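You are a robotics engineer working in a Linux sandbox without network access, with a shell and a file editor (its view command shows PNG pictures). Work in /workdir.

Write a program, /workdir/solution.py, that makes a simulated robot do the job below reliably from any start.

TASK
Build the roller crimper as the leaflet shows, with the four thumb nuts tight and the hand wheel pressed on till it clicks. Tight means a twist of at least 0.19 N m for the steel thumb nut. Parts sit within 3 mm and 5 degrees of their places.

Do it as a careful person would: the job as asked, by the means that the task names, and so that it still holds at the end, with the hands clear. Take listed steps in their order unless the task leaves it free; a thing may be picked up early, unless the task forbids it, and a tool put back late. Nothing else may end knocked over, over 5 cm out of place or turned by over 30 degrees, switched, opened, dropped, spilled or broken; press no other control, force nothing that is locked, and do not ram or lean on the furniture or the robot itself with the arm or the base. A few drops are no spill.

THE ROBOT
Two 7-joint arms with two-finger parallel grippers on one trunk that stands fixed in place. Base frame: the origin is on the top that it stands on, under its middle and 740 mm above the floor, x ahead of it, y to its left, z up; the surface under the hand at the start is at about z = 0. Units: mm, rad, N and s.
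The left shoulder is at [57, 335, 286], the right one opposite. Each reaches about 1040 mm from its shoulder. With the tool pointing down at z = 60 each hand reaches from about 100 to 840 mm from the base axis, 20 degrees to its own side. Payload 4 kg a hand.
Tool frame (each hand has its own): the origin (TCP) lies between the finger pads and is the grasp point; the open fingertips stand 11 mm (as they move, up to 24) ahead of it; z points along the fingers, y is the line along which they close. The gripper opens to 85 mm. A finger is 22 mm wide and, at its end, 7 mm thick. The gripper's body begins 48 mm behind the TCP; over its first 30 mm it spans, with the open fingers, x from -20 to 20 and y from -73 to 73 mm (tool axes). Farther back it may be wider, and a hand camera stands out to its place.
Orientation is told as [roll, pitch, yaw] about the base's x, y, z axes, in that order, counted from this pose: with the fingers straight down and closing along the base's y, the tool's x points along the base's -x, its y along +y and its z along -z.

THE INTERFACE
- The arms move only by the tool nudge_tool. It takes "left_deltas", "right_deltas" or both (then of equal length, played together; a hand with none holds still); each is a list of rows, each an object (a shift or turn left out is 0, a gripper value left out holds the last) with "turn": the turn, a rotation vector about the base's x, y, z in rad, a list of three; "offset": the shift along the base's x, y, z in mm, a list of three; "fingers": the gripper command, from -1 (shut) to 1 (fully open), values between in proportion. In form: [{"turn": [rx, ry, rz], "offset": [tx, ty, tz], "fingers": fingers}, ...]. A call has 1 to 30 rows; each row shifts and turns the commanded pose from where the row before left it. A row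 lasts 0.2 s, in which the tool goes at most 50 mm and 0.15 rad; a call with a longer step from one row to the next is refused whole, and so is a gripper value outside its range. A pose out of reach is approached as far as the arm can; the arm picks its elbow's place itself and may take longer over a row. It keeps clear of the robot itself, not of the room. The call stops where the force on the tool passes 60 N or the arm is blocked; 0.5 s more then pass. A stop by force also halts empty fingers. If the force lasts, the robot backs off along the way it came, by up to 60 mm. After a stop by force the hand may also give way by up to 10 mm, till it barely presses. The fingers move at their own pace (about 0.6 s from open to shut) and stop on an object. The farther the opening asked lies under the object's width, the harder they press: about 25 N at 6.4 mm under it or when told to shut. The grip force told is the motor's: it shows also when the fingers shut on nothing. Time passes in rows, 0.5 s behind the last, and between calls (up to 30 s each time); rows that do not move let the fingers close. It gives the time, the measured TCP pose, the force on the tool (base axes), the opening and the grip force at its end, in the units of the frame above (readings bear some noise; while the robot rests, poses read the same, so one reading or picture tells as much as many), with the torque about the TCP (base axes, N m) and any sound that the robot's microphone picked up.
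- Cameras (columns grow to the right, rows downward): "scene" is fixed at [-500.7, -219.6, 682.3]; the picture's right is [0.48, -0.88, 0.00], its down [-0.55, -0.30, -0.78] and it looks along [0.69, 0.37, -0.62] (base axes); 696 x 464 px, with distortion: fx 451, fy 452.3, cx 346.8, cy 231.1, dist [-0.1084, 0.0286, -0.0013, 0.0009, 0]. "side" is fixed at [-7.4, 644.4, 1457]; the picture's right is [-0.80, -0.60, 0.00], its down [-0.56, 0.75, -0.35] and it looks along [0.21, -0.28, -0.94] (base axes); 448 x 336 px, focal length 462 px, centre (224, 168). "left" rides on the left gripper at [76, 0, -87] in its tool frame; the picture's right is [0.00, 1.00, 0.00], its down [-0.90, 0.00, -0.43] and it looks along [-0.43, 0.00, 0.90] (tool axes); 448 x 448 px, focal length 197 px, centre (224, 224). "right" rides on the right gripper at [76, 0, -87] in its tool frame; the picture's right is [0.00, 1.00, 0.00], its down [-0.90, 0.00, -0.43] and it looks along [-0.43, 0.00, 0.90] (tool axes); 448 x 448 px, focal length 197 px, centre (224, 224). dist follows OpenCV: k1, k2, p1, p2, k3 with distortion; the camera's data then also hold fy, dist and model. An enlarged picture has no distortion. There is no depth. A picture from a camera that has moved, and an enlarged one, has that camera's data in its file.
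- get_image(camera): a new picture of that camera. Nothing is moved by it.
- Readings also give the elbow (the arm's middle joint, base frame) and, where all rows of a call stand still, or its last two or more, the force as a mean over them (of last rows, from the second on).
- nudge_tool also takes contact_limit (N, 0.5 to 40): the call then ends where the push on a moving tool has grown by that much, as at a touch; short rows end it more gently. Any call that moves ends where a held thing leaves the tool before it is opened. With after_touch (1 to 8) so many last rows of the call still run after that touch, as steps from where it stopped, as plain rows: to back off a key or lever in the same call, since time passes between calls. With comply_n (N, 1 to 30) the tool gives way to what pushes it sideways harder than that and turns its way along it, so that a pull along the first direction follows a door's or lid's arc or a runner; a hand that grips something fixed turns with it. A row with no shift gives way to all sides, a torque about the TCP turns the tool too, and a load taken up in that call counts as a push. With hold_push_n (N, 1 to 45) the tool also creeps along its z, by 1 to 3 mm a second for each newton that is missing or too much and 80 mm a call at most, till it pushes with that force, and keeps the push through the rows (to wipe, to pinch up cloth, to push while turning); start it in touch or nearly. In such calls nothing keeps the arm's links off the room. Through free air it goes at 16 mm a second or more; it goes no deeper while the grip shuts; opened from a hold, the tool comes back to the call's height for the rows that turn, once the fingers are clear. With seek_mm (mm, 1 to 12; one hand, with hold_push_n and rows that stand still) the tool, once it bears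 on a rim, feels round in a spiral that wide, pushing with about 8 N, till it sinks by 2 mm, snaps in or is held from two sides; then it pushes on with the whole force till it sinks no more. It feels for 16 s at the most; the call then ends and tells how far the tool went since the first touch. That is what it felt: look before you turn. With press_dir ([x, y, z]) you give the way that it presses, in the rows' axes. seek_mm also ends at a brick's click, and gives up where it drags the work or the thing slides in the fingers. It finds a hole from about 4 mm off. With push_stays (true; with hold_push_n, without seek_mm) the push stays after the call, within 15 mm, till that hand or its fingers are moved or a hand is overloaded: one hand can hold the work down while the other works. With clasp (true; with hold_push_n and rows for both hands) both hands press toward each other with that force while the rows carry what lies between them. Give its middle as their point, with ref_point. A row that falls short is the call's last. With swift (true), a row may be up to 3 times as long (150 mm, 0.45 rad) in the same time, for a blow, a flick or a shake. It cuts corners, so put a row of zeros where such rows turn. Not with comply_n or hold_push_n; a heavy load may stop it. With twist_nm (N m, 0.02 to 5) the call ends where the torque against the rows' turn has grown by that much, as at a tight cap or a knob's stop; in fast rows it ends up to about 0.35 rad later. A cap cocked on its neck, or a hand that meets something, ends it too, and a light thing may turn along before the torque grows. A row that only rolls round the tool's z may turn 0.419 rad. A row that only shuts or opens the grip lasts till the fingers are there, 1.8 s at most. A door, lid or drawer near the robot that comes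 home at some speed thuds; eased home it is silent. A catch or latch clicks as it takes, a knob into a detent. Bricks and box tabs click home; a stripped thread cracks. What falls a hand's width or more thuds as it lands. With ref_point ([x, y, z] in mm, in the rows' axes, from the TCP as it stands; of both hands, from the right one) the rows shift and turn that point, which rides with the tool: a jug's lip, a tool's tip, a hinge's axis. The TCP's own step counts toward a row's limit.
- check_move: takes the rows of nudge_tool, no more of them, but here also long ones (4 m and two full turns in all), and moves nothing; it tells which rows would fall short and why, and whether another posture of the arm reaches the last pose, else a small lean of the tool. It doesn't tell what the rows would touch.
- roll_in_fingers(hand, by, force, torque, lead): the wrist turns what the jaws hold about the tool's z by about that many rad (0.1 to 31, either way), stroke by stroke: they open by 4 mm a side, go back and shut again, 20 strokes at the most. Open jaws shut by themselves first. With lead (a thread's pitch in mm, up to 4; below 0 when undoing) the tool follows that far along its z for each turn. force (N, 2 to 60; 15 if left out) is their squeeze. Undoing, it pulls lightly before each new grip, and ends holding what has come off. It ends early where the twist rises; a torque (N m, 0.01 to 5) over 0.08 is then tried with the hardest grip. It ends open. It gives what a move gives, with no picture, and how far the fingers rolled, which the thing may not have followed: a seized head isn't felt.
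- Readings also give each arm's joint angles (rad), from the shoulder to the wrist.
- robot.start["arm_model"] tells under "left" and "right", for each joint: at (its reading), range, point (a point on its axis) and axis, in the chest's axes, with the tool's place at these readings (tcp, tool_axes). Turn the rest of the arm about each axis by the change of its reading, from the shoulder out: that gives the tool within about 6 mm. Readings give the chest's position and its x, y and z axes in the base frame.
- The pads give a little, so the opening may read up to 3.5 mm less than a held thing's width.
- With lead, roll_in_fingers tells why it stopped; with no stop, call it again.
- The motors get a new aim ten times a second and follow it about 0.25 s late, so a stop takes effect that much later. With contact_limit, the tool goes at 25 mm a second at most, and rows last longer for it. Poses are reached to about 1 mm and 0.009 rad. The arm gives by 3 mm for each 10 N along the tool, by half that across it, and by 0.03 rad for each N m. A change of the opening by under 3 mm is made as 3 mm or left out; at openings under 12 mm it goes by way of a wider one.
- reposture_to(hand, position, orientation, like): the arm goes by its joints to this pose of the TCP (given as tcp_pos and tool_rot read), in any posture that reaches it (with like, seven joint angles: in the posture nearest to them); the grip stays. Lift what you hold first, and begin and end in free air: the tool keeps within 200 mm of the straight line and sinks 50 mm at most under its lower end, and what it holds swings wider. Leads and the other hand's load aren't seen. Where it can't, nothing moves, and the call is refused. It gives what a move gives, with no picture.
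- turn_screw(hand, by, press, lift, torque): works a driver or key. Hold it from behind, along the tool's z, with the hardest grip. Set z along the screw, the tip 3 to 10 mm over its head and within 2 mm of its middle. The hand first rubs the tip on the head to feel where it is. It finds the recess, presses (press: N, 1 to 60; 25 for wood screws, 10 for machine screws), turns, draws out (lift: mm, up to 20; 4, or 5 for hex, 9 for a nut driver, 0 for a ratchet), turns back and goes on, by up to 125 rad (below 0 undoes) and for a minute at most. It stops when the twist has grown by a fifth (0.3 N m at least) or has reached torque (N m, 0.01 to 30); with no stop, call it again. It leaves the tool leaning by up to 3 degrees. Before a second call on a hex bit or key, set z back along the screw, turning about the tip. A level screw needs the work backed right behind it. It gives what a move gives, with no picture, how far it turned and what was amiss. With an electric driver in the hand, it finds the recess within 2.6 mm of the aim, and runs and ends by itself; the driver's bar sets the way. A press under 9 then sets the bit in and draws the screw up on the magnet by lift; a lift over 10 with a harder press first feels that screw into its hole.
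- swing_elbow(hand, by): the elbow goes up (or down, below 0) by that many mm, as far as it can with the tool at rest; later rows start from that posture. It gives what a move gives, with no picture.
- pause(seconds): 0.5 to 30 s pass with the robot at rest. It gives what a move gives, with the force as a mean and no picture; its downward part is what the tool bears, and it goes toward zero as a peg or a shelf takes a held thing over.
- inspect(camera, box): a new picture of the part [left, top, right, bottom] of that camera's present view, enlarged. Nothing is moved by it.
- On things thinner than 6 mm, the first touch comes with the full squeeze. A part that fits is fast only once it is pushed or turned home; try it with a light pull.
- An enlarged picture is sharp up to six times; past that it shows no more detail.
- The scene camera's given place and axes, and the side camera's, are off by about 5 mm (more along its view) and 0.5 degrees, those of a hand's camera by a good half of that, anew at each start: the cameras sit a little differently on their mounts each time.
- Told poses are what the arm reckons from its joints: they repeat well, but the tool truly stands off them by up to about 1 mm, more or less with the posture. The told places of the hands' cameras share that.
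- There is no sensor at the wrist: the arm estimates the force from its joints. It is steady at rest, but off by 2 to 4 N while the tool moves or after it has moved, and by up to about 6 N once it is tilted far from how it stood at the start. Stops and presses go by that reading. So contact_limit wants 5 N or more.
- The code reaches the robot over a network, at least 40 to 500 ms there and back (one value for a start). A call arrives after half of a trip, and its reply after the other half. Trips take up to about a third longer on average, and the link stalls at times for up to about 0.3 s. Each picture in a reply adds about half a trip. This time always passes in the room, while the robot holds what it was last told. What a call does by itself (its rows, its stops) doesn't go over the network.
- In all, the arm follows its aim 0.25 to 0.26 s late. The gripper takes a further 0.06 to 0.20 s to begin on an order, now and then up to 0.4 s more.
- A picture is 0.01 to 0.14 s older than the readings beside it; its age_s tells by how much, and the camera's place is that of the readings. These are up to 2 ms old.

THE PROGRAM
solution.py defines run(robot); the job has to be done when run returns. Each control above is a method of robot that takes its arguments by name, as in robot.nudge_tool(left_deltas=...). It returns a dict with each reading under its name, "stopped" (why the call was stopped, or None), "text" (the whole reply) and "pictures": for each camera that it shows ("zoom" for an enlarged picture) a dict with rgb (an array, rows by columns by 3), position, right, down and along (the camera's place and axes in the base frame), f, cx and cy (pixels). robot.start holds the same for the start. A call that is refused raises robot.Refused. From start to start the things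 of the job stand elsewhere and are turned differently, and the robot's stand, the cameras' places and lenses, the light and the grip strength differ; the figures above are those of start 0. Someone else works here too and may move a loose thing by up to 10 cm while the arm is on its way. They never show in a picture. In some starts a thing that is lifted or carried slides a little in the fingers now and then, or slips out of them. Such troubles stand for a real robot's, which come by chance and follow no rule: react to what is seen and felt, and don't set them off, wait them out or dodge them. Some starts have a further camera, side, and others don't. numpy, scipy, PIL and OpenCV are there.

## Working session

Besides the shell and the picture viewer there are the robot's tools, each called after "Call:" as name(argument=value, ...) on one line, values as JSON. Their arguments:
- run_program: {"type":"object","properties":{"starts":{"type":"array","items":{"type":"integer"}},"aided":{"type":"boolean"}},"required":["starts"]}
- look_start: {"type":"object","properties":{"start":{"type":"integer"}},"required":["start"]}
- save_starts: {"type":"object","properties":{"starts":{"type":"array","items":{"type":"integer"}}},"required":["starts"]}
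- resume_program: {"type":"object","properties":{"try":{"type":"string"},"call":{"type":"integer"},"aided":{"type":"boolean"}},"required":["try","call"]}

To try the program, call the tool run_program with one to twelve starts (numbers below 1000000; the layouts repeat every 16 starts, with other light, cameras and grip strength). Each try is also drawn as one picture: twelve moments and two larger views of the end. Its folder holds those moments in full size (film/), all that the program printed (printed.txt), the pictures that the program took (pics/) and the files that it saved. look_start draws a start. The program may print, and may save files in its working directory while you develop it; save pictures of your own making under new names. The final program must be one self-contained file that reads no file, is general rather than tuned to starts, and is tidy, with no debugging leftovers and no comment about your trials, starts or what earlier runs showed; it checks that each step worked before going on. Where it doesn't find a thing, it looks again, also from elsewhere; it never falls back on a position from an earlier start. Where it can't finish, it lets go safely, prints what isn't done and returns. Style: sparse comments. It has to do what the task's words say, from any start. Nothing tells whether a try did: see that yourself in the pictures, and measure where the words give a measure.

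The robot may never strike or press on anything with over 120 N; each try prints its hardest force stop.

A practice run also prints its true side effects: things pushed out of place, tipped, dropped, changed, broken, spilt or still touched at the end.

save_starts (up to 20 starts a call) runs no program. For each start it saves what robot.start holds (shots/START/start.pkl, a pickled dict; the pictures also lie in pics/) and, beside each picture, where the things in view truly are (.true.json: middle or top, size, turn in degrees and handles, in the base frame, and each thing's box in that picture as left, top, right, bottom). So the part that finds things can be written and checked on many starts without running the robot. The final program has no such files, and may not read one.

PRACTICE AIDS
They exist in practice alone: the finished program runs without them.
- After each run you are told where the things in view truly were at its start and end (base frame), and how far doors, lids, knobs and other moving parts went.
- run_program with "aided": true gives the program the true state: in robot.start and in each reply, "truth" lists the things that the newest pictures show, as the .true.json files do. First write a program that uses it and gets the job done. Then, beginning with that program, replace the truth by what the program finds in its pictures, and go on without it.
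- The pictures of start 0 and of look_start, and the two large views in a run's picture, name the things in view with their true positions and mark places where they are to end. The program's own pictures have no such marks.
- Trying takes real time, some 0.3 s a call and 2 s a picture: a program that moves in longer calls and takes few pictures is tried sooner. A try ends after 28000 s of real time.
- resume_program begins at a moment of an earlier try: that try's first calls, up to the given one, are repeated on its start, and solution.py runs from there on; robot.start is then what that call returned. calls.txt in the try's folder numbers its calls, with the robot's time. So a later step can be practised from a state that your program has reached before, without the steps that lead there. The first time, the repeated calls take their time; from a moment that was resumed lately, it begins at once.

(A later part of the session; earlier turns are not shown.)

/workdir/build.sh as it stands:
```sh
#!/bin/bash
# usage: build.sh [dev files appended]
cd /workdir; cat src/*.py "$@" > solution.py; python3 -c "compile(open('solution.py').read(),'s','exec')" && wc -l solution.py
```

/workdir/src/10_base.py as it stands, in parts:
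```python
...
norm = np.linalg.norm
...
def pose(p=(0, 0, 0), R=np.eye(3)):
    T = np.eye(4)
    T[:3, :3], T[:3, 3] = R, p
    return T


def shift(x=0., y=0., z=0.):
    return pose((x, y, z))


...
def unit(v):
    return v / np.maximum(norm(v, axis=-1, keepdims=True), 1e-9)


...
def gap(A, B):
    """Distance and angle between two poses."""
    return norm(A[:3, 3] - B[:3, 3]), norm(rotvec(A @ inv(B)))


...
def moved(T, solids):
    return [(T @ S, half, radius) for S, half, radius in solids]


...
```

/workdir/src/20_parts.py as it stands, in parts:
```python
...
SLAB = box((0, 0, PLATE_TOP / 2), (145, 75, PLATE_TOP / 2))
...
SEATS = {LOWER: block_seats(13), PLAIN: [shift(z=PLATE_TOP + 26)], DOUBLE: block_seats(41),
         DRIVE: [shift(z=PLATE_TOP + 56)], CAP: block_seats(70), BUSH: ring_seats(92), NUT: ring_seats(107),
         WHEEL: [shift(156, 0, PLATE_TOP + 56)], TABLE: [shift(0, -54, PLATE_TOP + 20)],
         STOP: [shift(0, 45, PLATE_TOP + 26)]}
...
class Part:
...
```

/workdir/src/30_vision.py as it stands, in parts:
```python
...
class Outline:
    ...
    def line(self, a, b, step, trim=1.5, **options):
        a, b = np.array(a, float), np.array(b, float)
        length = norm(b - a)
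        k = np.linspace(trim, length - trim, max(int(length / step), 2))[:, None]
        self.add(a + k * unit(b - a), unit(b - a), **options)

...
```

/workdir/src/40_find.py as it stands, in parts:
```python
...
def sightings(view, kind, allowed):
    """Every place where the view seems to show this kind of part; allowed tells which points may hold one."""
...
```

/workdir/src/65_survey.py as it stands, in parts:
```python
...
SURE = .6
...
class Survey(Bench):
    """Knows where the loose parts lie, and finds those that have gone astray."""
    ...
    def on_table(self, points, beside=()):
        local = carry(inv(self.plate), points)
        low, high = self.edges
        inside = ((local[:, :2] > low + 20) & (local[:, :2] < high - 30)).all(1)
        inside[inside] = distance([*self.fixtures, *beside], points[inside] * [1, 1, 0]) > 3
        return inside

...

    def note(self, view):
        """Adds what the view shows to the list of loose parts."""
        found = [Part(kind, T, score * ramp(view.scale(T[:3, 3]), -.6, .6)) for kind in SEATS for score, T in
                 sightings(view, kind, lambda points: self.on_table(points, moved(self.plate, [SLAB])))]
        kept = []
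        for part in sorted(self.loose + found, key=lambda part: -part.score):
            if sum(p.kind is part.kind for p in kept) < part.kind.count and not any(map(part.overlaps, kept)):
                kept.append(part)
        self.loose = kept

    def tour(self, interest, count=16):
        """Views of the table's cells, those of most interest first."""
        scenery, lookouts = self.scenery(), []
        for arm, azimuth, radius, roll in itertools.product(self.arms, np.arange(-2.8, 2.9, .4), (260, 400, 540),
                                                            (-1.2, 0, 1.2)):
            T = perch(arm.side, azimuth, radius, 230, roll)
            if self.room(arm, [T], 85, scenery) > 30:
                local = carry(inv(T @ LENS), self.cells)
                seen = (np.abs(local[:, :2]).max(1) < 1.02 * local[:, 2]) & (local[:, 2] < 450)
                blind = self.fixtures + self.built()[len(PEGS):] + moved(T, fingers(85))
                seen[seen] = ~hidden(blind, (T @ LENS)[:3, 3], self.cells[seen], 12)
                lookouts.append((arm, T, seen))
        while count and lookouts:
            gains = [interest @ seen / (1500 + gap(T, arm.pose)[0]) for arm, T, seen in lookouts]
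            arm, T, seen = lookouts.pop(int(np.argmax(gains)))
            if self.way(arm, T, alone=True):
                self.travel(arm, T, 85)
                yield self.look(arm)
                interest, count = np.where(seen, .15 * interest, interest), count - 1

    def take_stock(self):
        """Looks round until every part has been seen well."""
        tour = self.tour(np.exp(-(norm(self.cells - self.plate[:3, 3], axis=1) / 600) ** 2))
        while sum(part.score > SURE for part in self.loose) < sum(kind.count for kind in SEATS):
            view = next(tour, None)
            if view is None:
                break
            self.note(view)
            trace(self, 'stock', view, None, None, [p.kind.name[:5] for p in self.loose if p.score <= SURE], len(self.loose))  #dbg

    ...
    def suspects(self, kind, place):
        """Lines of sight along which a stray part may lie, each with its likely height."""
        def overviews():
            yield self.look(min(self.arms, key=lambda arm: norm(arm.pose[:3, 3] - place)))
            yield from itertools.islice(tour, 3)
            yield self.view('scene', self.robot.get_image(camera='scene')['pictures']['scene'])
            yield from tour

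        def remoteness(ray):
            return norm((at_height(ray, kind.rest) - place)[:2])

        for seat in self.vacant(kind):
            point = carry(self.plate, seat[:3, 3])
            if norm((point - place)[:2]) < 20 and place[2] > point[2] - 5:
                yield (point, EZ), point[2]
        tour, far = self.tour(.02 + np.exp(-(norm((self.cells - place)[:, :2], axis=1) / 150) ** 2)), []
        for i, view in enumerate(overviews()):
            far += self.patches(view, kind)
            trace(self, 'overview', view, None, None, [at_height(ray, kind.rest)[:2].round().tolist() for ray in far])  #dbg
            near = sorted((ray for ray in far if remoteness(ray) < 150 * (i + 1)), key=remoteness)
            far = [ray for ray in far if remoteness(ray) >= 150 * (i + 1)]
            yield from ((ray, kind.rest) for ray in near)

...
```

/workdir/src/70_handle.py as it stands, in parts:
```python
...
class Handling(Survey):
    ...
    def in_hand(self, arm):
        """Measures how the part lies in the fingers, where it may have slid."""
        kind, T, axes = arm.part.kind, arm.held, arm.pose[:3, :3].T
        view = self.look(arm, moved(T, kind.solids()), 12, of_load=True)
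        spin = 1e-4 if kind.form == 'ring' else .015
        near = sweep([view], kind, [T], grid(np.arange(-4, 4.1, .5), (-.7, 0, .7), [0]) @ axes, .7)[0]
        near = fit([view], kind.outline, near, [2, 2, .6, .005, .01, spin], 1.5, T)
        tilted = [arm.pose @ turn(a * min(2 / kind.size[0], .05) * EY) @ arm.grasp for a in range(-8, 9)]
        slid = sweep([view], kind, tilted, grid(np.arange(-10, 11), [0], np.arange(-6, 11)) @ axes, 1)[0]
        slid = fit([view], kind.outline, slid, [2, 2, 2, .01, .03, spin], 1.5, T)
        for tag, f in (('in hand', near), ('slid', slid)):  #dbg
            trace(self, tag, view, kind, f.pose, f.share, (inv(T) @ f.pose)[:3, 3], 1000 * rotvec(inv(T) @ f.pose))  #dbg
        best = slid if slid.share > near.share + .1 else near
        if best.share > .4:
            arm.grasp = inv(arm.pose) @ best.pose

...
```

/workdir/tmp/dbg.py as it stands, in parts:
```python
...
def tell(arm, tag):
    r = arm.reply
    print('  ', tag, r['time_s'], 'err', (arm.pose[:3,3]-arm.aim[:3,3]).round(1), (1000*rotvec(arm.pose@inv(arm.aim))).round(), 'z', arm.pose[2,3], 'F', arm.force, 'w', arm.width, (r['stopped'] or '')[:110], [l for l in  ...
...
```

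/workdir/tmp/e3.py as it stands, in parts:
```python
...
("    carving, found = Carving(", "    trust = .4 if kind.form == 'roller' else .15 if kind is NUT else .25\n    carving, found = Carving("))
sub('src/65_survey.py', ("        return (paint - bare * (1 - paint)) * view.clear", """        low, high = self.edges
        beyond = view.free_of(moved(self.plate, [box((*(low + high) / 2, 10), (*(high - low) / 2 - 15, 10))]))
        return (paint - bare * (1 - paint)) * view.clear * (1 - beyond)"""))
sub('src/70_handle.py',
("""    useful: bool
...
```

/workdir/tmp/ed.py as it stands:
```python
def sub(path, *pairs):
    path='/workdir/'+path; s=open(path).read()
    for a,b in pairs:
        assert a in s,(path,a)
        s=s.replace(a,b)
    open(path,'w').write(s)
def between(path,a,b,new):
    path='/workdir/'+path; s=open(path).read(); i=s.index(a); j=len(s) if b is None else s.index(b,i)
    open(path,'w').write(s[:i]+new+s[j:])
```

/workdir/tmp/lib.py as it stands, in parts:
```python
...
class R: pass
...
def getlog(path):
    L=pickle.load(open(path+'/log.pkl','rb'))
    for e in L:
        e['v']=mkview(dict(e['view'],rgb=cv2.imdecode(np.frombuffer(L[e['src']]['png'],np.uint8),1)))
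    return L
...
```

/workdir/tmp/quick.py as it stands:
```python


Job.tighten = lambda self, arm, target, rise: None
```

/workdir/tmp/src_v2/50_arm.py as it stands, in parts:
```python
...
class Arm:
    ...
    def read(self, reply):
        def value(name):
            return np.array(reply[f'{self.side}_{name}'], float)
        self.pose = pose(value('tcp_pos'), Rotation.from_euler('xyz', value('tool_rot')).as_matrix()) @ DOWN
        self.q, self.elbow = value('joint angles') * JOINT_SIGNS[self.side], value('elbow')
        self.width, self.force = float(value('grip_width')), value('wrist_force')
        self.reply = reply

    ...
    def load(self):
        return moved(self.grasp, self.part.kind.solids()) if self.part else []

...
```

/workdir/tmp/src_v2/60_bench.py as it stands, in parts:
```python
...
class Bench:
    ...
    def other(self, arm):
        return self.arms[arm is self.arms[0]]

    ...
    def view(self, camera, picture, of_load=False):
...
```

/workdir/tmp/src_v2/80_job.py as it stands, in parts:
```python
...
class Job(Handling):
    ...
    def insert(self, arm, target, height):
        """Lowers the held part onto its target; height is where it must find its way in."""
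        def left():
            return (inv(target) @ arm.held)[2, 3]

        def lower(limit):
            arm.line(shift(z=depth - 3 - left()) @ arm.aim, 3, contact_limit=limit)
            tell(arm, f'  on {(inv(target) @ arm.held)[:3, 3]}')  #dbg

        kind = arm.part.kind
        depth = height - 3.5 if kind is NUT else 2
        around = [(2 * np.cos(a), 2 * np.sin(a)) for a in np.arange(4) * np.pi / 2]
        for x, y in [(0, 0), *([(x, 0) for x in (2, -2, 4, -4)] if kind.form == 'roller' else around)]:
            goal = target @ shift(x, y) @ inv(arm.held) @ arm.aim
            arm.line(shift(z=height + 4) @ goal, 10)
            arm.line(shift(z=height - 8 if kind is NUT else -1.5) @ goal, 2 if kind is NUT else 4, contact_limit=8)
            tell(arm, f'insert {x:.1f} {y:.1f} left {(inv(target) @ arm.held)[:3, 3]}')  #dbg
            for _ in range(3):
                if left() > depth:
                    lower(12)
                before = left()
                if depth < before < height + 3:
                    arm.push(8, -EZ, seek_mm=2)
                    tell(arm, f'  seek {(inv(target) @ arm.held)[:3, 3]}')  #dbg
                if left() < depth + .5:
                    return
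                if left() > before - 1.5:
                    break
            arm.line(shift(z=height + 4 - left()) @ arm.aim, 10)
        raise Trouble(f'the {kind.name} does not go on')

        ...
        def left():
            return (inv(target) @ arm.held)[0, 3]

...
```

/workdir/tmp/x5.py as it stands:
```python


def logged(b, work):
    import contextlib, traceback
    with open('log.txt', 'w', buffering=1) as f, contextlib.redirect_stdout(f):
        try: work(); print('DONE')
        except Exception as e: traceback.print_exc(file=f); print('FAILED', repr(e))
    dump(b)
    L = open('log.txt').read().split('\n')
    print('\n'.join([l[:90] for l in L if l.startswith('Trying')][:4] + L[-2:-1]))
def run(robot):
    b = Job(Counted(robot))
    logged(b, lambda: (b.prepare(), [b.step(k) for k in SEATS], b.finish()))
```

View /workdir/tmp/a.png

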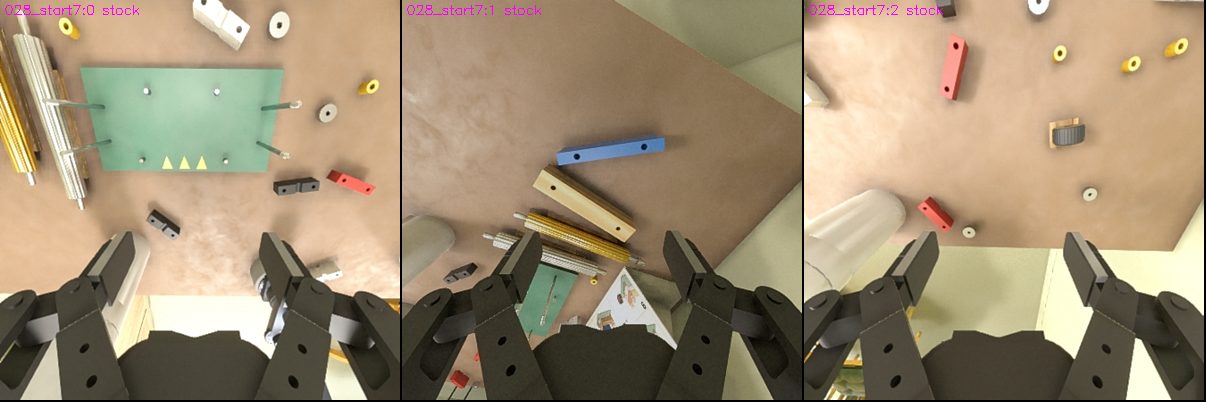

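```bash
cd /workdir && python3 - <<'E'
import sys; sys.path.insert(0,'tmp')
from ed import *
between('src/65_survey.py', "    def note(self, view):", "    def tour(", '''    def note(self, view):
        """Adds what the view shows to the list of loose parts; what is seen from afar counts only as a hint."""
        found = [Part(kind, T, score * np.interp(norm(T[:3, 3] - view.eye), (450, 800), (1, SURE)))
                 for kind in SEATS
                 for score, T in sightings(view, kind, lambda points: self.on_table(points, moved(self.plate, [SLAB])))]
        kept = []
        for part in sorted(self.loose + found, key=lambda part: -part.score):
            apart = [gap(part.pose, other.pose)[0] for other in kept if other.kind is part.kind]
            if len(apart) < part.kind.count and not any(map(part.overlaps, kept)) and \\
                    (part.score > SURE or min(apart, default=99) > 45):
                kept.append(part)
        self.loose = kept

    def around(self, point, radius):
        return np.exp(-(norm((self.cells - point)[:, :2], axis=1) / radius) ** 2)

''')
sub('src/65_survey.py', ("""        tour = self.tour(np.exp(-(norm(self.cells - self.plate[:3, 3], axis=1) / 600) ** 2))
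""", """        hints = sum(4 * self.around(part.pose[:3, 3], 60) for part in self.loose if part.score <= SURE)
        tour = self.tour(self.around(self.plate[:3, 3], 600) + hints)
"""), ("self.tour(.02 + np.exp(-(norm((self.cells - place)[:, :2], axis=1) / 150) ** 2))", "self.tour(.02 + self.around(place, 150))"))
sub('src/70_handle.py', ("""        best = slid if slid.share > near.share + .1 else near
""", """        # One view tells little of how far off a small part is.
        aside = norm(np.cross((slid.pose - near.pose)[:3, 3], unit(T[:3, 3] - view.eye)))
        best = slid if slid.share > near.share + .1 and (kind.form != 'ring' or aside > 1 or near.share < .4) else near
"""))
sub('src/80_job.py', ("""        kind = arm.part.kind
        depth = height - 3.5""", """        def caught():
            start, off = arm.aim, (arm.held - target)[:3, 3] * [1, 1, 0]
            if kind.form == 'roller' or norm(off) < 2.5:
                return True
            free = arm.line(shift(*4 * unit(off)) @ start, 1, contact_limit=7)
            tell(arm, f'  wiggle {off}')  #dbg
            arm.line(start)
            return not free

        kind = arm.part.kind
        depth = height - 3.5"""), ("""                if left() < depth + .5:
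                    return
""", """                if left() < depth + .5 and caught():
                    return
"""), ("if left() > before - 1.5:", "if not depth + .5 < left() < before - 1.5:"))
E
cat > tmp/t13.py <<'E'
exec(open('/workdir/tmp/lib.py').read())
import os
def trace(*a): pass
for run in sys.argv[1:]:
    i=int(run.split('start')[1]); S=pickle.load(open(f'runs/{run}/states.pkl','rb')); s=S[min(S)]
    r=R(); r.start=start(i); b=Survey(r); b.plate,b.edges,b.fixtures=s['plate'],s['edges'],s['fixtures']
    for c,p in r.start['pictures'].items(): b.note(b.view(c,p))
    print(run,'hints',[(p.kind.name[:5],p.pose[:2,3].round().tolist(),round(p.score,2)) for p in b.loose if p.score<=SURE],len(b.loose))
    for e in getlog('runs/'+run):
        if e['tag']=='stock':
            b.note(e['v']); print('   ',[(p.kind.name[:5],p.pose[:2,3].round().tolist(),round(float(p.score),2)) for p in b.loose if p.score<=SURE],len(b.loose))
E
python3 tmp/t13.py 028_start7 028_start0 028_start8 2>&1 | sed 's/np.float64//g'
```

```text
028_start7 hints [('depth', [332.0, 653.0], (0.57)), ('doubl', [384.0, 391.0], (0.54)), ('lower', [136.0, 245.0], (0.5))] 18
    [('depth', [332.0, 653.0], 0.57)] 18
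    [] 18
    [] 18
028_start0 hints [('beari', [62.0, -143.0], (0.59)), ('depth', [741.0, 395.0], (0.59)), ('sprin', [26.0, 166.0], (0.58)), ('sprin', [-47.0, -177.0], (0.57)), ('sprin', [43.0, -238.0], (0.54)), ('thumb', [-70.0, 96.0], (0.53)), ('thumb', [193.0, -210.0], (0.5)), ('sprin', [101.0, -47.0], (0.49)), ('lower', [298.0, -322.0], (0.4)), ('lower', [90.0, 58.0], (0.39))] 19
    [('beari', [62.0, -143.0], 0.59), ('depth', [741.0, 395.0], 0.59), ('sprin', [-47.0, -177.0], 0.57), ('thumb', [-70.0, 96.0], 0.53), ('thumb', [193.0, -210.0], 0.5), ('lower', [298.0, -322.0], 0.4), ('lower', [83.0, 64.0], 0.4)] 19
    [('beari', [62.0, -143.0], 0.59), ('sprin', [-47.0, -177.0], 0.57), ('thumb', [-70.0, 96.0], 0.53), ('thumb', [193.0, -210.0], 0.5), ('lower', [298.0, -322.0], 0.4), ('lower', [83.0, 64.0], 0.4)] 19
    [('lower', [298.0, -322.0], 0.4)] 19
    [('lower', [298.0, -322.0], 0.4)] 19
    [('lower', [298.0, -322.0], 0.4)] 19
    [] 19
028_start8 hints [('sprin', [-54.0, -370.0], (0.56)), ('sprin', [94.0, -551.0], (0.55)), ('thumb', [145.0, -308.0], (0.55)), ('thumb', [92.0, -261.0], (0.55)), ('thumb', [173.0, -421.0], (0.53)), ('depth', [199.0, 380.0], (0.5)), ('feed ', [229.0, 246.0], (0.5)), ('lower', [96.0, -122.0], (0.45)), ('plain', [-212.0, -409.0], (0.29))] 19
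    [('sprin', [-54.0, -370.0], 0.56), ('sprin', [94.0, -551.0], 0.55), ('depth', [199.0, 380.0], 0.5), ('feed ', [229.0, 246.0], 0.5)] 18
    [('sprin', [-54.0, -370.0], 0.56), ('sprin', [94.0, -551.0], 0.55), ('feed ', [227.0, 253.0], 0.54)] 18
    [('sprin', [-54.0, -370.0], 0.56), ('feed ', [227.0, 253.0], 0.54)] 19
```

```bash
cd /workdir && ./build.sh tmp/dbg.py tmp/x5.py tmp/quick.py
```

```text
2120 solution.py
```

Call:
run_program(starts=[0,3,8,15,7])

```text
start 0: the program ran to its end; ended at 1083 s after 459 calls; force stops 0; side effects: none; picture: runs/029_start0/film.png
truly, at the start (base frame, mm): lower bearing block middle [84.0, 67.0, 13.0], turned 91.0 degrees; lower bearing block middle [289.0, -310.0, 13.0], turned -86.0 degrees; plain roller middle [482.0, 266.0, 23.0], turned -135.0 degrees; double bearing block middle [210.0, -29.0, 15.0], turned -49.0 degrees; double bearing block middle [181.0, 153.0, 15.0], turned 70.0 degrees; drive roller middle [585.0, 280.0, 23.0], turned -133.0 degrees; bearing cap middle [484.0, 67.0, 14.0], turned 143.0 degrees; bearing cap middle [56.0, -150.0, 14.0], turned -1.0 degrees; spring bush middle [22.0, 163.0, 8.0], turned -7.0 degrees; spring bush middle [37.0, -245.0, 8.0], turned 126.0 degrees; spring bush middle [-53.0, -183.0, 8.0], turned -48.0 degrees; spring bush middle [95.0, -37.0, 8.0], turned -28.0 degrees; feed table middle [475.0, 500.0, 20.0], turned -133.0 degrees; depth stop middle [732.0, 396.0, 26.0], turned 54.0 degrees; steel thumb nut middle [-96.0, 0.0, 7.0], turned -41.0 degrees; steel thumb nut middle [-72.0, 105.0, 7.0], turned -161.0 degrees
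truly, at the end (base frame, mm): lower bearing block middle [280.0, 43.0, 23.0], turned -135.0 degrees; lower bearing block middle [452.0, 216.0, 23.0], turned 45.0 degrees; plain roller middle [365.0, 128.0, 35.0], turned -45.0 degrees; double bearing block middle [281.0, 43.0, 51.0], turned 45.0 degrees; double bearing block middle [453.0, 215.0, 51.0], turned 45.0 degrees; drive roller middle [361.0, 123.0, 65.0], turned 135.0 degrees; bearing cap middle [281.0, 43.0, 80.0], turned -135.0 degrees; bearing cap middle [453.0, 216.0, 80.0], turned 45.0 degrees; spring bush middle [263.0, 60.0, 102.0], turned 11.0 degrees; spring bush middle [298.0, 24.0, 102.0], turned 17.0 degrees; feed table middle [328.0, 167.0, 30.0], turned -135.0 degrees; depth stop middle [399.0, 97.0, 36.0], turned 45.0 degrees; steel thumb nut middle [262.0, 60.0, 123.0], turned -117.0 degrees; steel thumb nut middle [298.0, 25.0, 123.0], turned -156.0 degrees; steel thumb nut middle [470.0, 198.0, 123.0], turned -124.0 degrees; steel thumb nut middle [435.0, 233.0, 123.0], turned -74.0 degrees
Trying again: the lower bearing block slipped out of the fingers.
Trying again: the thumb nut could not be picked up where it lay.
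DONE

start 3: the program ran to its end; ended at 1345 s after 528 calls; force stops 0; side effects: none; picture: runs/029_start3/film.png
truly, at the start (base frame, mm): lower bearing block middle [163.0, -280.0, 13.0], turned 25.0 degrees; lower bearing block middle [113.0, -30.0, 13.0], turned -93.0 degrees; plain roller middle [266.0, 344.0, 23.0], turned -98.0 degrees; double bearing block middle [105.0, 144.0, 15.0], turned -138.0 degrees; double bearing block middle [386.0, -286.0, 15.0], turned -32.0 degrees; drive roller middle [318.0, 417.0, 23.0], turned -93.0 degrees; bearing cap middle [133.0, -181.0, 14.0], turned -69.0 degrees; bearing cap middle [544.0, -116.0, 14.0], turned -123.0 degrees; spring bush middle [291.0, -79.0, 8.0], turned 105.0 degrees; spring bush middle [245.0, -69.0, 8.0], turned -33.0 degrees; spring bush middle [60.0, -260.0, 8.0], turned -76.0 degrees; spring bush middle [460.0, -164.0, 8.0], turned 16.0 degrees; feed table middle [211.0, 633.0, 20.0], turned -177.0 degrees; depth stop middle [113.0, 496.0, 26.0], turned -2.0 degrees; steel thumb nut middle [36.0, -177.0, 7.0], turned 112.0 degrees; steel thumb nut middle [342.0, -65.0, 7.0], turned -98.0 degrees
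truly, at the end (base frame, mm): lower bearing block middle [269.0, 272.0, 23.0], turned -90.0 degrees; lower bearing block middle [269.0, 28.0, 23.0], turned -90.0 degrees; plain roller middle [269.0, 151.0, 35.0], turned -180.0 degrees; double bearing block middle [269.0, 273.0, 51.0], turned 90.0 degrees; double bearing block middle [269.0, 28.0, 51.0], turned -90.0 degrees; drive roller middle [269.0, 143.0, 65.0], turned -180.0 degrees; bearing cap middle [269.0, 28.0, 80.0], turned -90.0 degrees; bearing cap middle [269.0, 273.0, 80.0], turned -90.0 degrees; spring bush middle [293.0, 28.0, 102.0], turned 114.0 degrees; spring bush middle [244.0, 272.0, 102.0], turned -2.0 degrees; spring bush middle [293.0, 272.0, 102.0], turned 148.0 degrees; feed table middle [214.0, 150.0, 30.0], turned 90.0 degrees; depth stop middle [313.0, 150.0, 36.0], turned 90.0 degrees; steel thumb nut middle [243.0, 272.0, 123.0], turned 39.0 degrees; steel thumb nut middle [293.0, 28.0, 123.0], turned -87.0 degrees; steel thumb nut middle [243.0, 28.0, 123.0], turned -98.0 degrees
Trying again: the double bearing block slipped out of the fingers.
Trying again: the double bearing block needs a new look.
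DONE

start 8: the program ran to its end; ended at 1117 s after 473 calls; force stops 0; side effects: none; picture: runs/029_start8/film.png
truly, at the start (base frame, mm): lower bearing block middle [82.0, -123.0, 13.0], turned -118.0 degrees; lower bearing block middle [340.0, -191.0, 13.0], turned 153.0 degrees; plain roller middle [209.0, 98.0, 23.0], turned -83.0 degrees; double bearing block middle [156.0, -601.0, 15.0], turned -85.0 degrees; double bearing block middle [318.0, -322.0, 15.0], turned -133.0 degrees; drive roller middle [261.0, 190.0, 23.0], turned -93.0 degrees; bearing cap middle [428.0, -576.0, 14.0], turned -82.0 degrees; bearing cap middle [326.0, -508.0, 14.0], turned 31.0 degrees; spring bush middle [388.0, -345.0, 8.0], turned -14.0 degrees; spring bush middle [97.0, -534.0, 8.0], turned -24.0 degrees; spring bush middle [-66.0, -371.0, 8.0], turned -91.0 degrees; spring bush middle [358.0, -427.0, 8.0], turned 16.0 degrees; feed table middle [224.0, 258.0, 20.0], turned -179.0 degrees; depth stop middle [201.0, 392.0, 26.0], turned -178.0 degrees; steel thumb nut middle [160.0, -421.0, 7.0], turned -138.0 degrees; steel thumb nut middle [96.0, -247.0, 7.0], turned -127.0 degrees
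truly, at the end (base frame, mm): lower bearing block middle [219.0, 22.0, 23.0], turned -90.0 degrees; lower bearing block middle [218.0, -222.0, 23.0], turned -90.0 degrees; plain roller middle [218.0, -99.0, 35.0], turned 0.0 degrees; double bearing block middle [218.0, -222.0, 51.0], turned -90.0 degrees; double bearing block middle [218.0, 22.0, 51.0], turned -90.0 degrees; drive roller middle [218.0, -109.0, 65.0], turned 180.0 degrees; bearing cap middle [217.0, -222.0, 80.0], turned 90.0 degrees; bearing cap middle [218.0, 22.0, 80.0], turned 90.0 degrees; spring bush middle [193.0, 22.0, 102.0], turned -24.0 degrees; spring bush middle [329.0, 80.0, 7.0], turned 150.0 degrees; spring bush middle [193.0, -222.0, 102.0], turned 153.0 degrees; spring bush middle [243.0, 23.0, 102.0], turned -55.0 degrees; feed table middle [224.0, 258.0, 20.0], turned -179.0 degrees; depth stop middle [201.0, 392.0, 26.0], turned -178.0 degrees; steel thumb nut middle [160.0, -421.0, 7.0], turned -138.0 degrees; steel thumb nut middle [96.0, -247.0, 7.0], turned -127.0 degrees
Trying again: the spring bush slipped out of the fingers.
Trying again: the right arm was held up on its way.
Trying again: the right arm was held up on its way.
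Trying again: the right arm was held up on its way.
FAILED Trouble('the spring bush could not be fitted')

start 15: the program ran to its end; ended at 891 s after 393 calls; force stops 0; side effects: none; picture: runs/029_start15/film.png
truly, at the start (base frame, mm): lower bearing block middle [424.0, -125.0, 13.0], turned -82.0 degrees; lower bearing block middle [633.0, -90.0, 13.0], turned -93.0 degrees; plain roller middle [333.0, 334.0, 23.0], turned -91.0 degrees; double bearing block middle [516.0, -120.0, 15.0], turned 53.0 degrees; double bearing block middle [221.0, 154.0, 15.0], turned 2.0 degrees; drive roller middle [449.0, 439.0, 23.0], turned -89.0 degrees; bearing cap middle [431.0, -43.0, 14.0], turned -44.0 degrees; bearing cap middle [374.0, -303.0, 14.0], turned -104.0 degrees; spring bush middle [273.0, -33.0, 8.0], turned 166.0 degrees; spring bush middle [449.0, -202.0, 8.0], turned 74.0 degrees; spring bush middle [488.0, -29.0, 8.0], turned 165.0 degrees; spring bush middle [491.0, 77.0, 8.0], turned 159.0 degrees; feed table middle [380.0, 506.0, 20.0], turned 3.0 degrees; depth stop middle [473.0, 572.0, 26.0], turned 6.0 degrees; steel thumb nut middle [272.0, -167.0, 7.0], turned 37.0 degrees; steel thumb nut middle [138.0, 107.0, 7.0], turned -8.0 degrees
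truly, at the end (base frame, mm): lower bearing block middle [368.0, 28.0, 23.0], turned -90.0 degrees; lower bearing block middle [368.0, 272.0, 23.0], turned 90.0 degrees; plain roller middle [368.0, 152.0, 35.0], turned 0.0 degrees; double bearing block middle [368.0, 273.0, 51.0], turned 90.0 degrees; double bearing block middle [368.0, 28.0, 51.0], turned -90.0 degrees; drive roller middle [368.0, 143.0, 65.0], turned -180.0 degrees; bearing cap middle [368.0, 28.0, 80.0], turned -90.0 degrees; bearing cap middle [368.0, 273.0, 80.0], turned -90.0 degrees; spring bush middle [393.0, 273.0, 102.0], turned -144.0 degrees; spring bush middle [343.0, 272.0, 102.0], turned 126.0 degrees; spring bush middle [392.0, 28.0, 102.0], turned 173.0 degrees; spring bush middle [342.0, 28.0, 102.0], turned 168.0 degrees; feed table middle [313.0, 150.0, 30.0], turned -90.0 degrees; depth stop middle [413.0, 150.0, 36.0], turned -90.0 degrees; steel thumb nut middle [393.0, 272.0, 123.0], turned 88.0 degrees; steel thumb nut middle [343.0, 272.0, 123.0], turned -16.0 degrees
Trying again: the lower bearing block could not be picked up where it lay.
DONE

start 7: the program ran to its end; ended at 772 s after 391 calls; force stops 0; side effects: none; picture: runs/029_start7/film.png
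truly, at the start (base frame, mm): lower bearing block middle [219.0, 0.0, 13.0], turned -171.0 degrees; lower bearing block middle [132.0, 245.0, 13.0], turned 138.0 degrees; plain roller middle [309.0, 393.0, 23.0], turned -90.0 degrees; double bearing block middle [440.0, 149.0, 15.0], turned 151.0 degrees; double bearing block middle [4.0, -113.0, 15.0], turned -152.0 degrees; drive roller middle [366.0, 460.0, 23.0], turned -93.0 degrees; bearing cap middle [174.0, -328.0, 14.0], turned -142.0 degrees; bearing cap middle [227.0, -96.0, 14.0], turned -19.0 degrees; spring bush middle [531.0, -59.0, 8.0], turned 161.0 degrees; spring bush middle [434.0, 346.0, 8.0], turned -32.0 degrees; spring bush middle [372.0, -72.0, 8.0], turned 175.0 degrees; spring bush middle [475.0, -80.0, 8.0], turned -10.0 degrees; feed table middle [343.0, 540.0, 20.0], turned -13.0 degrees; depth stop middle [336.0, 650.0, 26.0], turned -148.0 degrees; steel thumb nut middle [438.0, 73.0, 7.0], turned 95.0 degrees; steel thumb nut middle [234.0, -370.0, 7.0], turned 69.0 degrees
truly, at the end (base frame, mm): lower bearing block middle [318.0, 78.0, 23.0], turned -90.0 degrees; lower bearing block middle [318.0, 323.0, 23.0], turned 90.0 degrees; plain roller middle [319.0, 201.0, 35.0], turned -180.0 degrees; double bearing block middle [318.0, 78.0, 51.0], turned 90.0 degrees; double bearing block middle [318.0, 323.0, 51.0], turned -90.0 degrees; drive roller middle [318.0, 193.0, 65.0], turned 180.0 degrees; bearing cap middle [318.0, 323.0, 80.0], turned -90.0 degrees; bearing cap middle [318.0, 78.0, 80.0], turned 90.0 degrees; spring bush middle [293.0, 322.0, 102.0], turned -127.0 degrees; spring bush middle [343.0, 322.0, 102.0], turned -41.0 degrees; spring bush middle [343.0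, 78.0, 102.0], turned -176.0 degrees; spring bush middle [293.0, 78.0, 102.0], turned -21.0 degrees; feed table middle [264.0, 200.0, 30.0], turned -90.0 degrees; depth stop middle [363.0, 200.0, 36.0], turned 90.0 degrees; steel thumb nut middle [343.0, 78.0, 123.0], turned 104.0 degrees; steel thumb nut middle [343.0, 322.0, 123.0], turned -179.0 degrees
DONE
```

```bash
cd /workdir; for s in 0 3 15 7; do echo == $s; grep -n "plan hand wheel" -A14 runs/029_start$s/log.txt | grep -v "STOP\|slid\|fitted" | cut -c1-230; done; grep -n "Trying" -B12 runs/029_start8/log.txt | head -70 | cut -c1-330
```

```text
== 0
227:plan hand wheel left [ 211. -184.   30.] 2.08 0.1 68.2 lift True [ 1.  0. 13.]
229:plan hand wheel left [ 210. -188.   30.] 3.19 0.1 68.2 lift True [ 1.  0. 13.]
231-   shut 998.3 err [-1.1 -0.2  0.3] [-2. -3.  2.] z 43.4 F [-0.7 -0.8  0.3] w 46.0  
232-   in hand 109 0.72 [-0.    0.94  0.41] [ -0.   -10.63  -4.63]
234-   plate 111 0.48 [-0.    0.09] [0.57]
235-   wheel [-0.83  0.41  0.32] 1010.5 err [-1.8 -1.7 -0.1] [-4.  4. -2.] z 79.0 F [-3.6 -3.1 -0.9] w 46.0  
236-   press 15 [-1.15  0.75  0.41] 1012.9 err [0. 0. 0.] [-0. -0.  0.] z 79.1 F [-11.6 -10.7  -2.2] w 46.0  
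237-   press 22 [-2.29  1.56  0.81] 1015.3 err [0. 0. 0.] [ 0.  0. -0.] z 79.5 F [-17.3 -15.1  -2.4] w 46.0  ['heard: snap']
238-   settled [-2.24  1.22  0.61] 1020.0 err [ 1.3  1.7 -0.2] [ 8. -2. -2.] z 79.3 F [-5.6 -4.6 -2.9] w 45.5  
239-## feed table call 427 t 1023.9
240-plan feed table left [476. 498.  20.] 0.42 0.0 58.0 lift True [ 0.  0. 31.]
242-   shut 1038.2 err [ 0.3  0.5 -0.1] [ 2.  2. -7.] z 50.9 F [0.3 1.  1.5] w 36.1  
243-   in hand 113 1.0 [ 0.4  -1.1  -0.34] [-0.83  8.28  6.53]
== 3
249:plan hand wheel right [ 293. -217.   30.] 2.74 0.3 68.2 lift True [ 2.  0. 14.]
251:plan hand wheel left [ 291. -214.   30.] 0.73 0.1 68.2 lift True [ 1.  0. 13.]
253-   shut 1202.2 err [-0.2  0.2  0.3] [-1. -0.  8.] z 43.4 F [-0.1 -0.6  0.2] w 45.6  
254-   in hand 105 0.76 [ 0.35 -0.37  0.77] [ 0.   -8.66  0.67]
256-   plate 107 0.44 [-0.   -0.66] [-2.2]
257-   wheel [0.12 0.26 0.67] 1216.5 err [-0.5 -2.2  0.6] [-12.  -0.   3.] z 79.0 F [-1.5 -6.3 -2. ] w 45.6  
258-   press 15 [-0.17  0.09  1.47] 1219.1 err [0. 0. 0.] [ 0.  0. -0.] z 79.8 F [ -1.3 -15.8  -3.1] w 45.6  
259-   press 22 [-1.48 -0.18  2.47] 1221.7 err [0. 0. 0.] [-0.  0. -0.] z 80.8 F [ -1.7 -21.6  -2.9] w 45.6  ['heard: snap']
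260-   settled [-1.49 -0.12  1.97] 1227.4 err [ 0.1  2.1 -0.5] [9. 3. 1.] z 80.3 F [-1.6 -8.9 -3.6] w 45.6  
261-## feed table call 481 t 1231.7
262-plan feed table left [214. 635.  20.] 1.39 0.1 58.0 lift True [ 1.  0. 32.]
264-   shut 1246.8 err [0.2 0.5 0. ] [ 2. -1.  4.] z 52.0 F [-1.3 -1.2 -1.3] w 36.1  
265-   in hand 109 0.98 [ 1.33  0.1  -0.62] [ 0.57  7.1  -0.31]
== 15
185:plan hand wheel right [ 325. -238.   30.] 2.22 0.1 68.2 lift True [ 1.  0. 13.]
187:plan hand wheel left [ 325. -236.   30.] 0.78 0.1 68.2 lift True [ 1.  0. 13.]
189-   shut 797.6 err [ 0.6 -0.2 -0.4] [ 0.  4. -6.] z 42.7 F [-2.5  1.4  1.7] w 45.6  
190-   in hand 91 0.69 [ 0.98 -0.74  1.11] [ 0.   -5.28  8.79]
192-   plate 93 0.48 [-0.   -0.43] [-1.45]
193-   wheel [-0.34 -0.04  0.61] 811.4 err [ 0.3 -2.2  0.2] [-2. -2.  0.] z 77.9 F [-0.1 -3.6 -1.9] w 45.6  
194-   press 15 [-0.88 -0.92  1.11] 813.9 err [0. 0. 0.] [ 0. -0.  0.] z 78.4 F [ -0.5 -14.7  -2.9] w 45.6  
195-   press 22 [-1.8  -1.11  1.81] 816.4 err [0. 0. 0.] [ 0. -0.  0.] z 79.1 F [ -1.  -21.4  -3.2] w 45.6  ['heard: snap']
196-   settled [-1.64 -0.77  1.21] 822.0 err [ 0.4  1.9 -0.6] [13.  5.  2.] z 78.5 F [-1.4 -8.4 -3.8] w 46.0  
197-## feed table call 361 t 825.9
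198-plan feed table left [383. 505.  20.] 0.36 0.0 50.0 lift True [ 0.  0. 31.]
200-   shut 839.2 err [0.5 0.3 0.3] [ 5. -2. -1.] z 51.3 F [ 0.7 -1.4  3.6] w 36.0  
201-   in hand 95 1.0 [ 1.41 -0.74 -0.34] [ 1.27  3.69 -0.68]
== 7
167:plan hand wheel left [ 397. -174.   30.] 0.9 0.1 68.2 lift True [ 1.  0. 13.]
169:plan hand wheel right [ 397. -171.   30.] 2.29 0.1 68.2 lift True [ 1. -0. 13.]
171:plan hand wheel left [ 398. -173.   30.] 0.8 0.1 68.2 lift True [ 1.  0. 13.]
173-   shut 691.5 err [-0.2  0.2  0.4] [-1.  5. -5.] z 43.5 F [ 1.2 -0.6 -0.2] w 45.7  
174-   in hand 96 0.75 [ 0.57 -0.97  0.62] [ 0.   -4.23  8.82]
176-   plate 98 0.52 [-0.   -0.91] [-1.35]
177-   wheel [-0.71  0.09 -0.07] 702.1 err [ 0.2 -1.9  0.3] [-7.  8.  4.] z 78.5 F [ 0.2 -4.8 -0.7] w 45.7  
178-   press 15 [-1.17  0.43  0.73] 704.3 err [0. 0. 0.] [ 0. -0. -0.] z 79.3 F [ -0.3 -13.8  -1.5] w 45.7  
179-   press 22 [-2.17  0.75  1.93] 706.5 err [0. 0. 0.] [ 0.  0. -0.] z 80.5 F [ -0.5 -22.2  -2.7] w 46.1  ['heard: snap']
180-   settled [-2.12  0.55  1.03] 710.6 err [-0.2  2.  -0.9] [12. -0.  2.] z 79.6 F [-1.3 -9.9 -2.9] w 46.1  
181-## feed table call 356 t 714.9
182-plan feed table left [332. 548.  20.] 1.43 0.1 58.0 lift True [-1.  0. 32.]
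184-plan feed table left [342. 540.  20.] 1.42 0.1 58.0 lift True [-1.  0. 32.]
97-   STOP 391.4 err [0. 0. 0.] [ 0. -0. -0.] z 150.3 F [-0.1  0.9  0.2] w 17.9 stopped in row 7 (right hand): the force on the tool changed by as much as was asked; the commanded pose now l 
98-   insert 0.0 0.0 left [ 0.57  0.54 40.38] 391.4 err [0. 0. 0.] [ 0. -0. -0.] z 150.3 F [-0.1  0.9  0.2] w 17.9 stopped in row 7 (right hand): the force on the tool changed by as much as was asked; the commanded pose now l 
99-   STOP 392.6 err [0. 0. 0.] [ 0.  0. -0.] z 150.2 F [ 1.1 -0.7  0.4] w 17.9 stopped in row 3 (right hand): the force on the tool changed by as much as was asked; the commanded pose now l 
100-     on [ 0.41  0.34 40.28] 392.6 err [0. 0. 0.] [ 0.  0. -0.] z 150.2 F [ 1.1 -0.7  0.4] w 17.9 stopped in row 3 (right hand): the force on the tool changed by as much as was asked; the commanded pose now l 
101-   STOP 400.5 err [0. 0. 0.] [-0. -0.  0.] z 108.8 F [-0.3 -0.9 -0.1] w 17.9 stopped in row 6 (right hand): it sank and bears again, or is held from two sides; the commanded pose is now t ['the right tool went since the first touch: [-1.4, 0.9, -41.2]']
102-     seek [ 1.81 -0.67 -1.12] 400.5 err [0. 0. 0.] [-0. -0.  0.] z 108.8 F [-0.3 -0.9 -0.1] w 17.9 stopped in row 6 (right hand): it sank and bears again, or is held from two sides; the commanded pose is now t ['the right tool went since the first touch: [-1.4, 0.9, -41.2]']
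103-   confirm 44 0.83 [-1.   -0.16 -1.49] [ -0.14 -10.24   3.28]
104-## spring bush call 182 t 403.6
105-plan spring bush right [ 360. -426.    8.] 0.14 0.0 38.0 lift True [ 0.  0. 19.]
106-   fitted 45 0.83 0.94 [-1.26 -0.67  0.  ]
107-   shut 419.5 err [-0.1  0.2 -0.7] [ 4. -3.  0.] z 26.6 F [ 1.1 -3.2  1.1] w 15.6  
108-   STOP 424.5 err [0. 0. 0.] [-0. -0.  0.] z 198.7 F [ 1.2 -6.3  1.4] w 0.0 stopped in row 10 (right hand): the held thing left the tool; the commanded pose is now the measured one ['heard: thud']
109:Trying again: the spring bush slipped out of the fingers.
--
130-   set down 0.6 532.4 err [0. 0. 0.] [-0.  0.  0.] z 23.7 F [1.5 0.4 3.7] w 14.8 stopped in row 9 (left hand): the force on the tool changed by as much as was asked; the commanded pose now li 
131-## spring bush call 233 t 535.5
132-plan spring bush right [-171. -169.    8.] 0.75 0.1 38.0 lift True [-1.  0. 20.]
133-   fitted 55 0.83 0.96 [-0.42 -0.15  0.  ]
134-   shut 570.9 err [-0.   0.4  0.6] [-4.  1.  1.] z 28.9 F [ 1.3 -4.2 -0.6] w 15.6  
135-   in hand 56 0.57 [-0.02  0.7  -0.41] [ 3.73 -5.6   0.  ]
136-   slid 57 0.62 [ 0.14  0.61 -0.62] [ 6.  -8.6  0. ]
137-   plate 58 0.99 [ 0.23 -0.39] [-0.5]
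138-   insert 0.0 0.0 left [-0.46  0.2  -0.61] 586.8 err [ 0.1 -0.3  0.7] [-3. -5.  0.] z 122.7 F [ 0.1 -2.8  2.2] w 14.8  
139-   confirm 59 0.69 [-0.32 -0.04 -0.28] [ 0.54 -0.26  0.  ]
140-## spring bush call 254 t 589.4
141-plan spring bush right [  98. -536.    8.] 1.74 0.2 38.0 lift True [ 0. -2. 21.]
142:Trying again: the right arm was held up on its way.
143-## spring bush call 255 t 601.4
144-plan spring bush right [  98. -536.    8.] 1.81 0.2 38.0 lift True [-0. -2. 21.]
145:Trying again: the right arm was held up on its way.
146-## spring bush call 256 t 609.3
147-plan spring bush right [  98. -536.    8.] 1.85 0.2 38.0 lift True [ 1. -1. 21.]
148:Trying again: the right arm was held up on its way.
149-## spring bush call 257 t 616.8
150-plan spring bush right [ 389. -346.    8.] 1.97 0.0 30.0 lift True [ 0.  0. 19.]
151-   fitted 60 0.83 0.95 [0.37 1.22 0.  ]
152-   shut 636.1 err [-0.6 -0.3 -0.7] [ 1. -2.  4.] z 26.6 F [ 1.  -1.8  0.6] w 16.0  
153-   in hand 61 0.65 [ 0.51 -0.72 -0.61] [-1.15  1.43  0.  ]
154-   slid 62 0.67 [ 0.47 -0.84 -0.77] [-2.04  2.12  0.  ]
155-   plate 63 0.95 [ 0.16 -0.71] [-0.85]
156-   insert 0.0 0.0 left [ 0.35 -0.04 -0.71] 650.0 err [-0.  -0.7  0.7] [ 0.  4. -6.] z 120.5 F [-1.5 -2.2  1.1] w 16.0  
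157-   confirm 64 0.7 [-0.32 -0.09 -0.23] [-0.58  0.67  0.  ]
158-## spring bush call 275 t 652.5
159-plan spring bush right [  98. -536.    8.] 2.37 0.3 38.0 lift True [-2. -2. 21.]
160:Trying again: the right arm was held up on its way.
161-## spring bush call 276 t 662.2
162-plan spring bush right [  98. -536.    8.] 2.42 0.4 38.0 lift True [-0. -4. 22.]
163:Trying again: the right arm was held up on its way.
164-## spring bush call 277 t 666.9
165-plan spring bush right [  98. -536.    8.] 2.42 0.4 38.0 lift True [ 2. -3. 22.]
166:Trying again: the right arm was held up on its way.
167-## spring bush call 278 t 671.6
168-plan spring bush right [  98. -536.    8.] 2.46 0.3 38.0 lift True [ 3. -1. 21.]
169:Trying again: the right arm was held up on its way.
170-## spring bush call 279 t 676.3
171-plan spring bush right [  98. -536.    8.] 3.63 0.6 38.0 lift True [ 4. -4. 21.]
172:Trying again: the right arm was held up on its way.
173-## spring bush call 280 t 681.4
174-plan spring bush right [  98. -536.    8.] 3.63 0.6 38.0 lift True [-4. -4. 21.]
175:Trying again: the right arm was held up on its way.
176-## spring bush call 281 t 686.3
177-plan spring bush right [ -65. -371.    8.] 3.87 0.6 38.0 lift True [-4. -4. 21.]
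178:Trying again: the right arm was held up on its way.
179-## spring bush call 282 t 691.7
180-plan spring bush right [  98. -536.    8.] 3.91 0.6 38.0 lift True [ 6. -0. 21.]
181-   fitted 65 0.9 0.95 [-0.49  1.11 -0.  ]
182:Trying again: the spring bush could not be picked up where it lay.
183-## spring bush call 289 t 709.2
184-   overview 66 [[104.0, -535.0]]
185-   wide 67 [  99.9  -534.52    5.  ] 0.91
```

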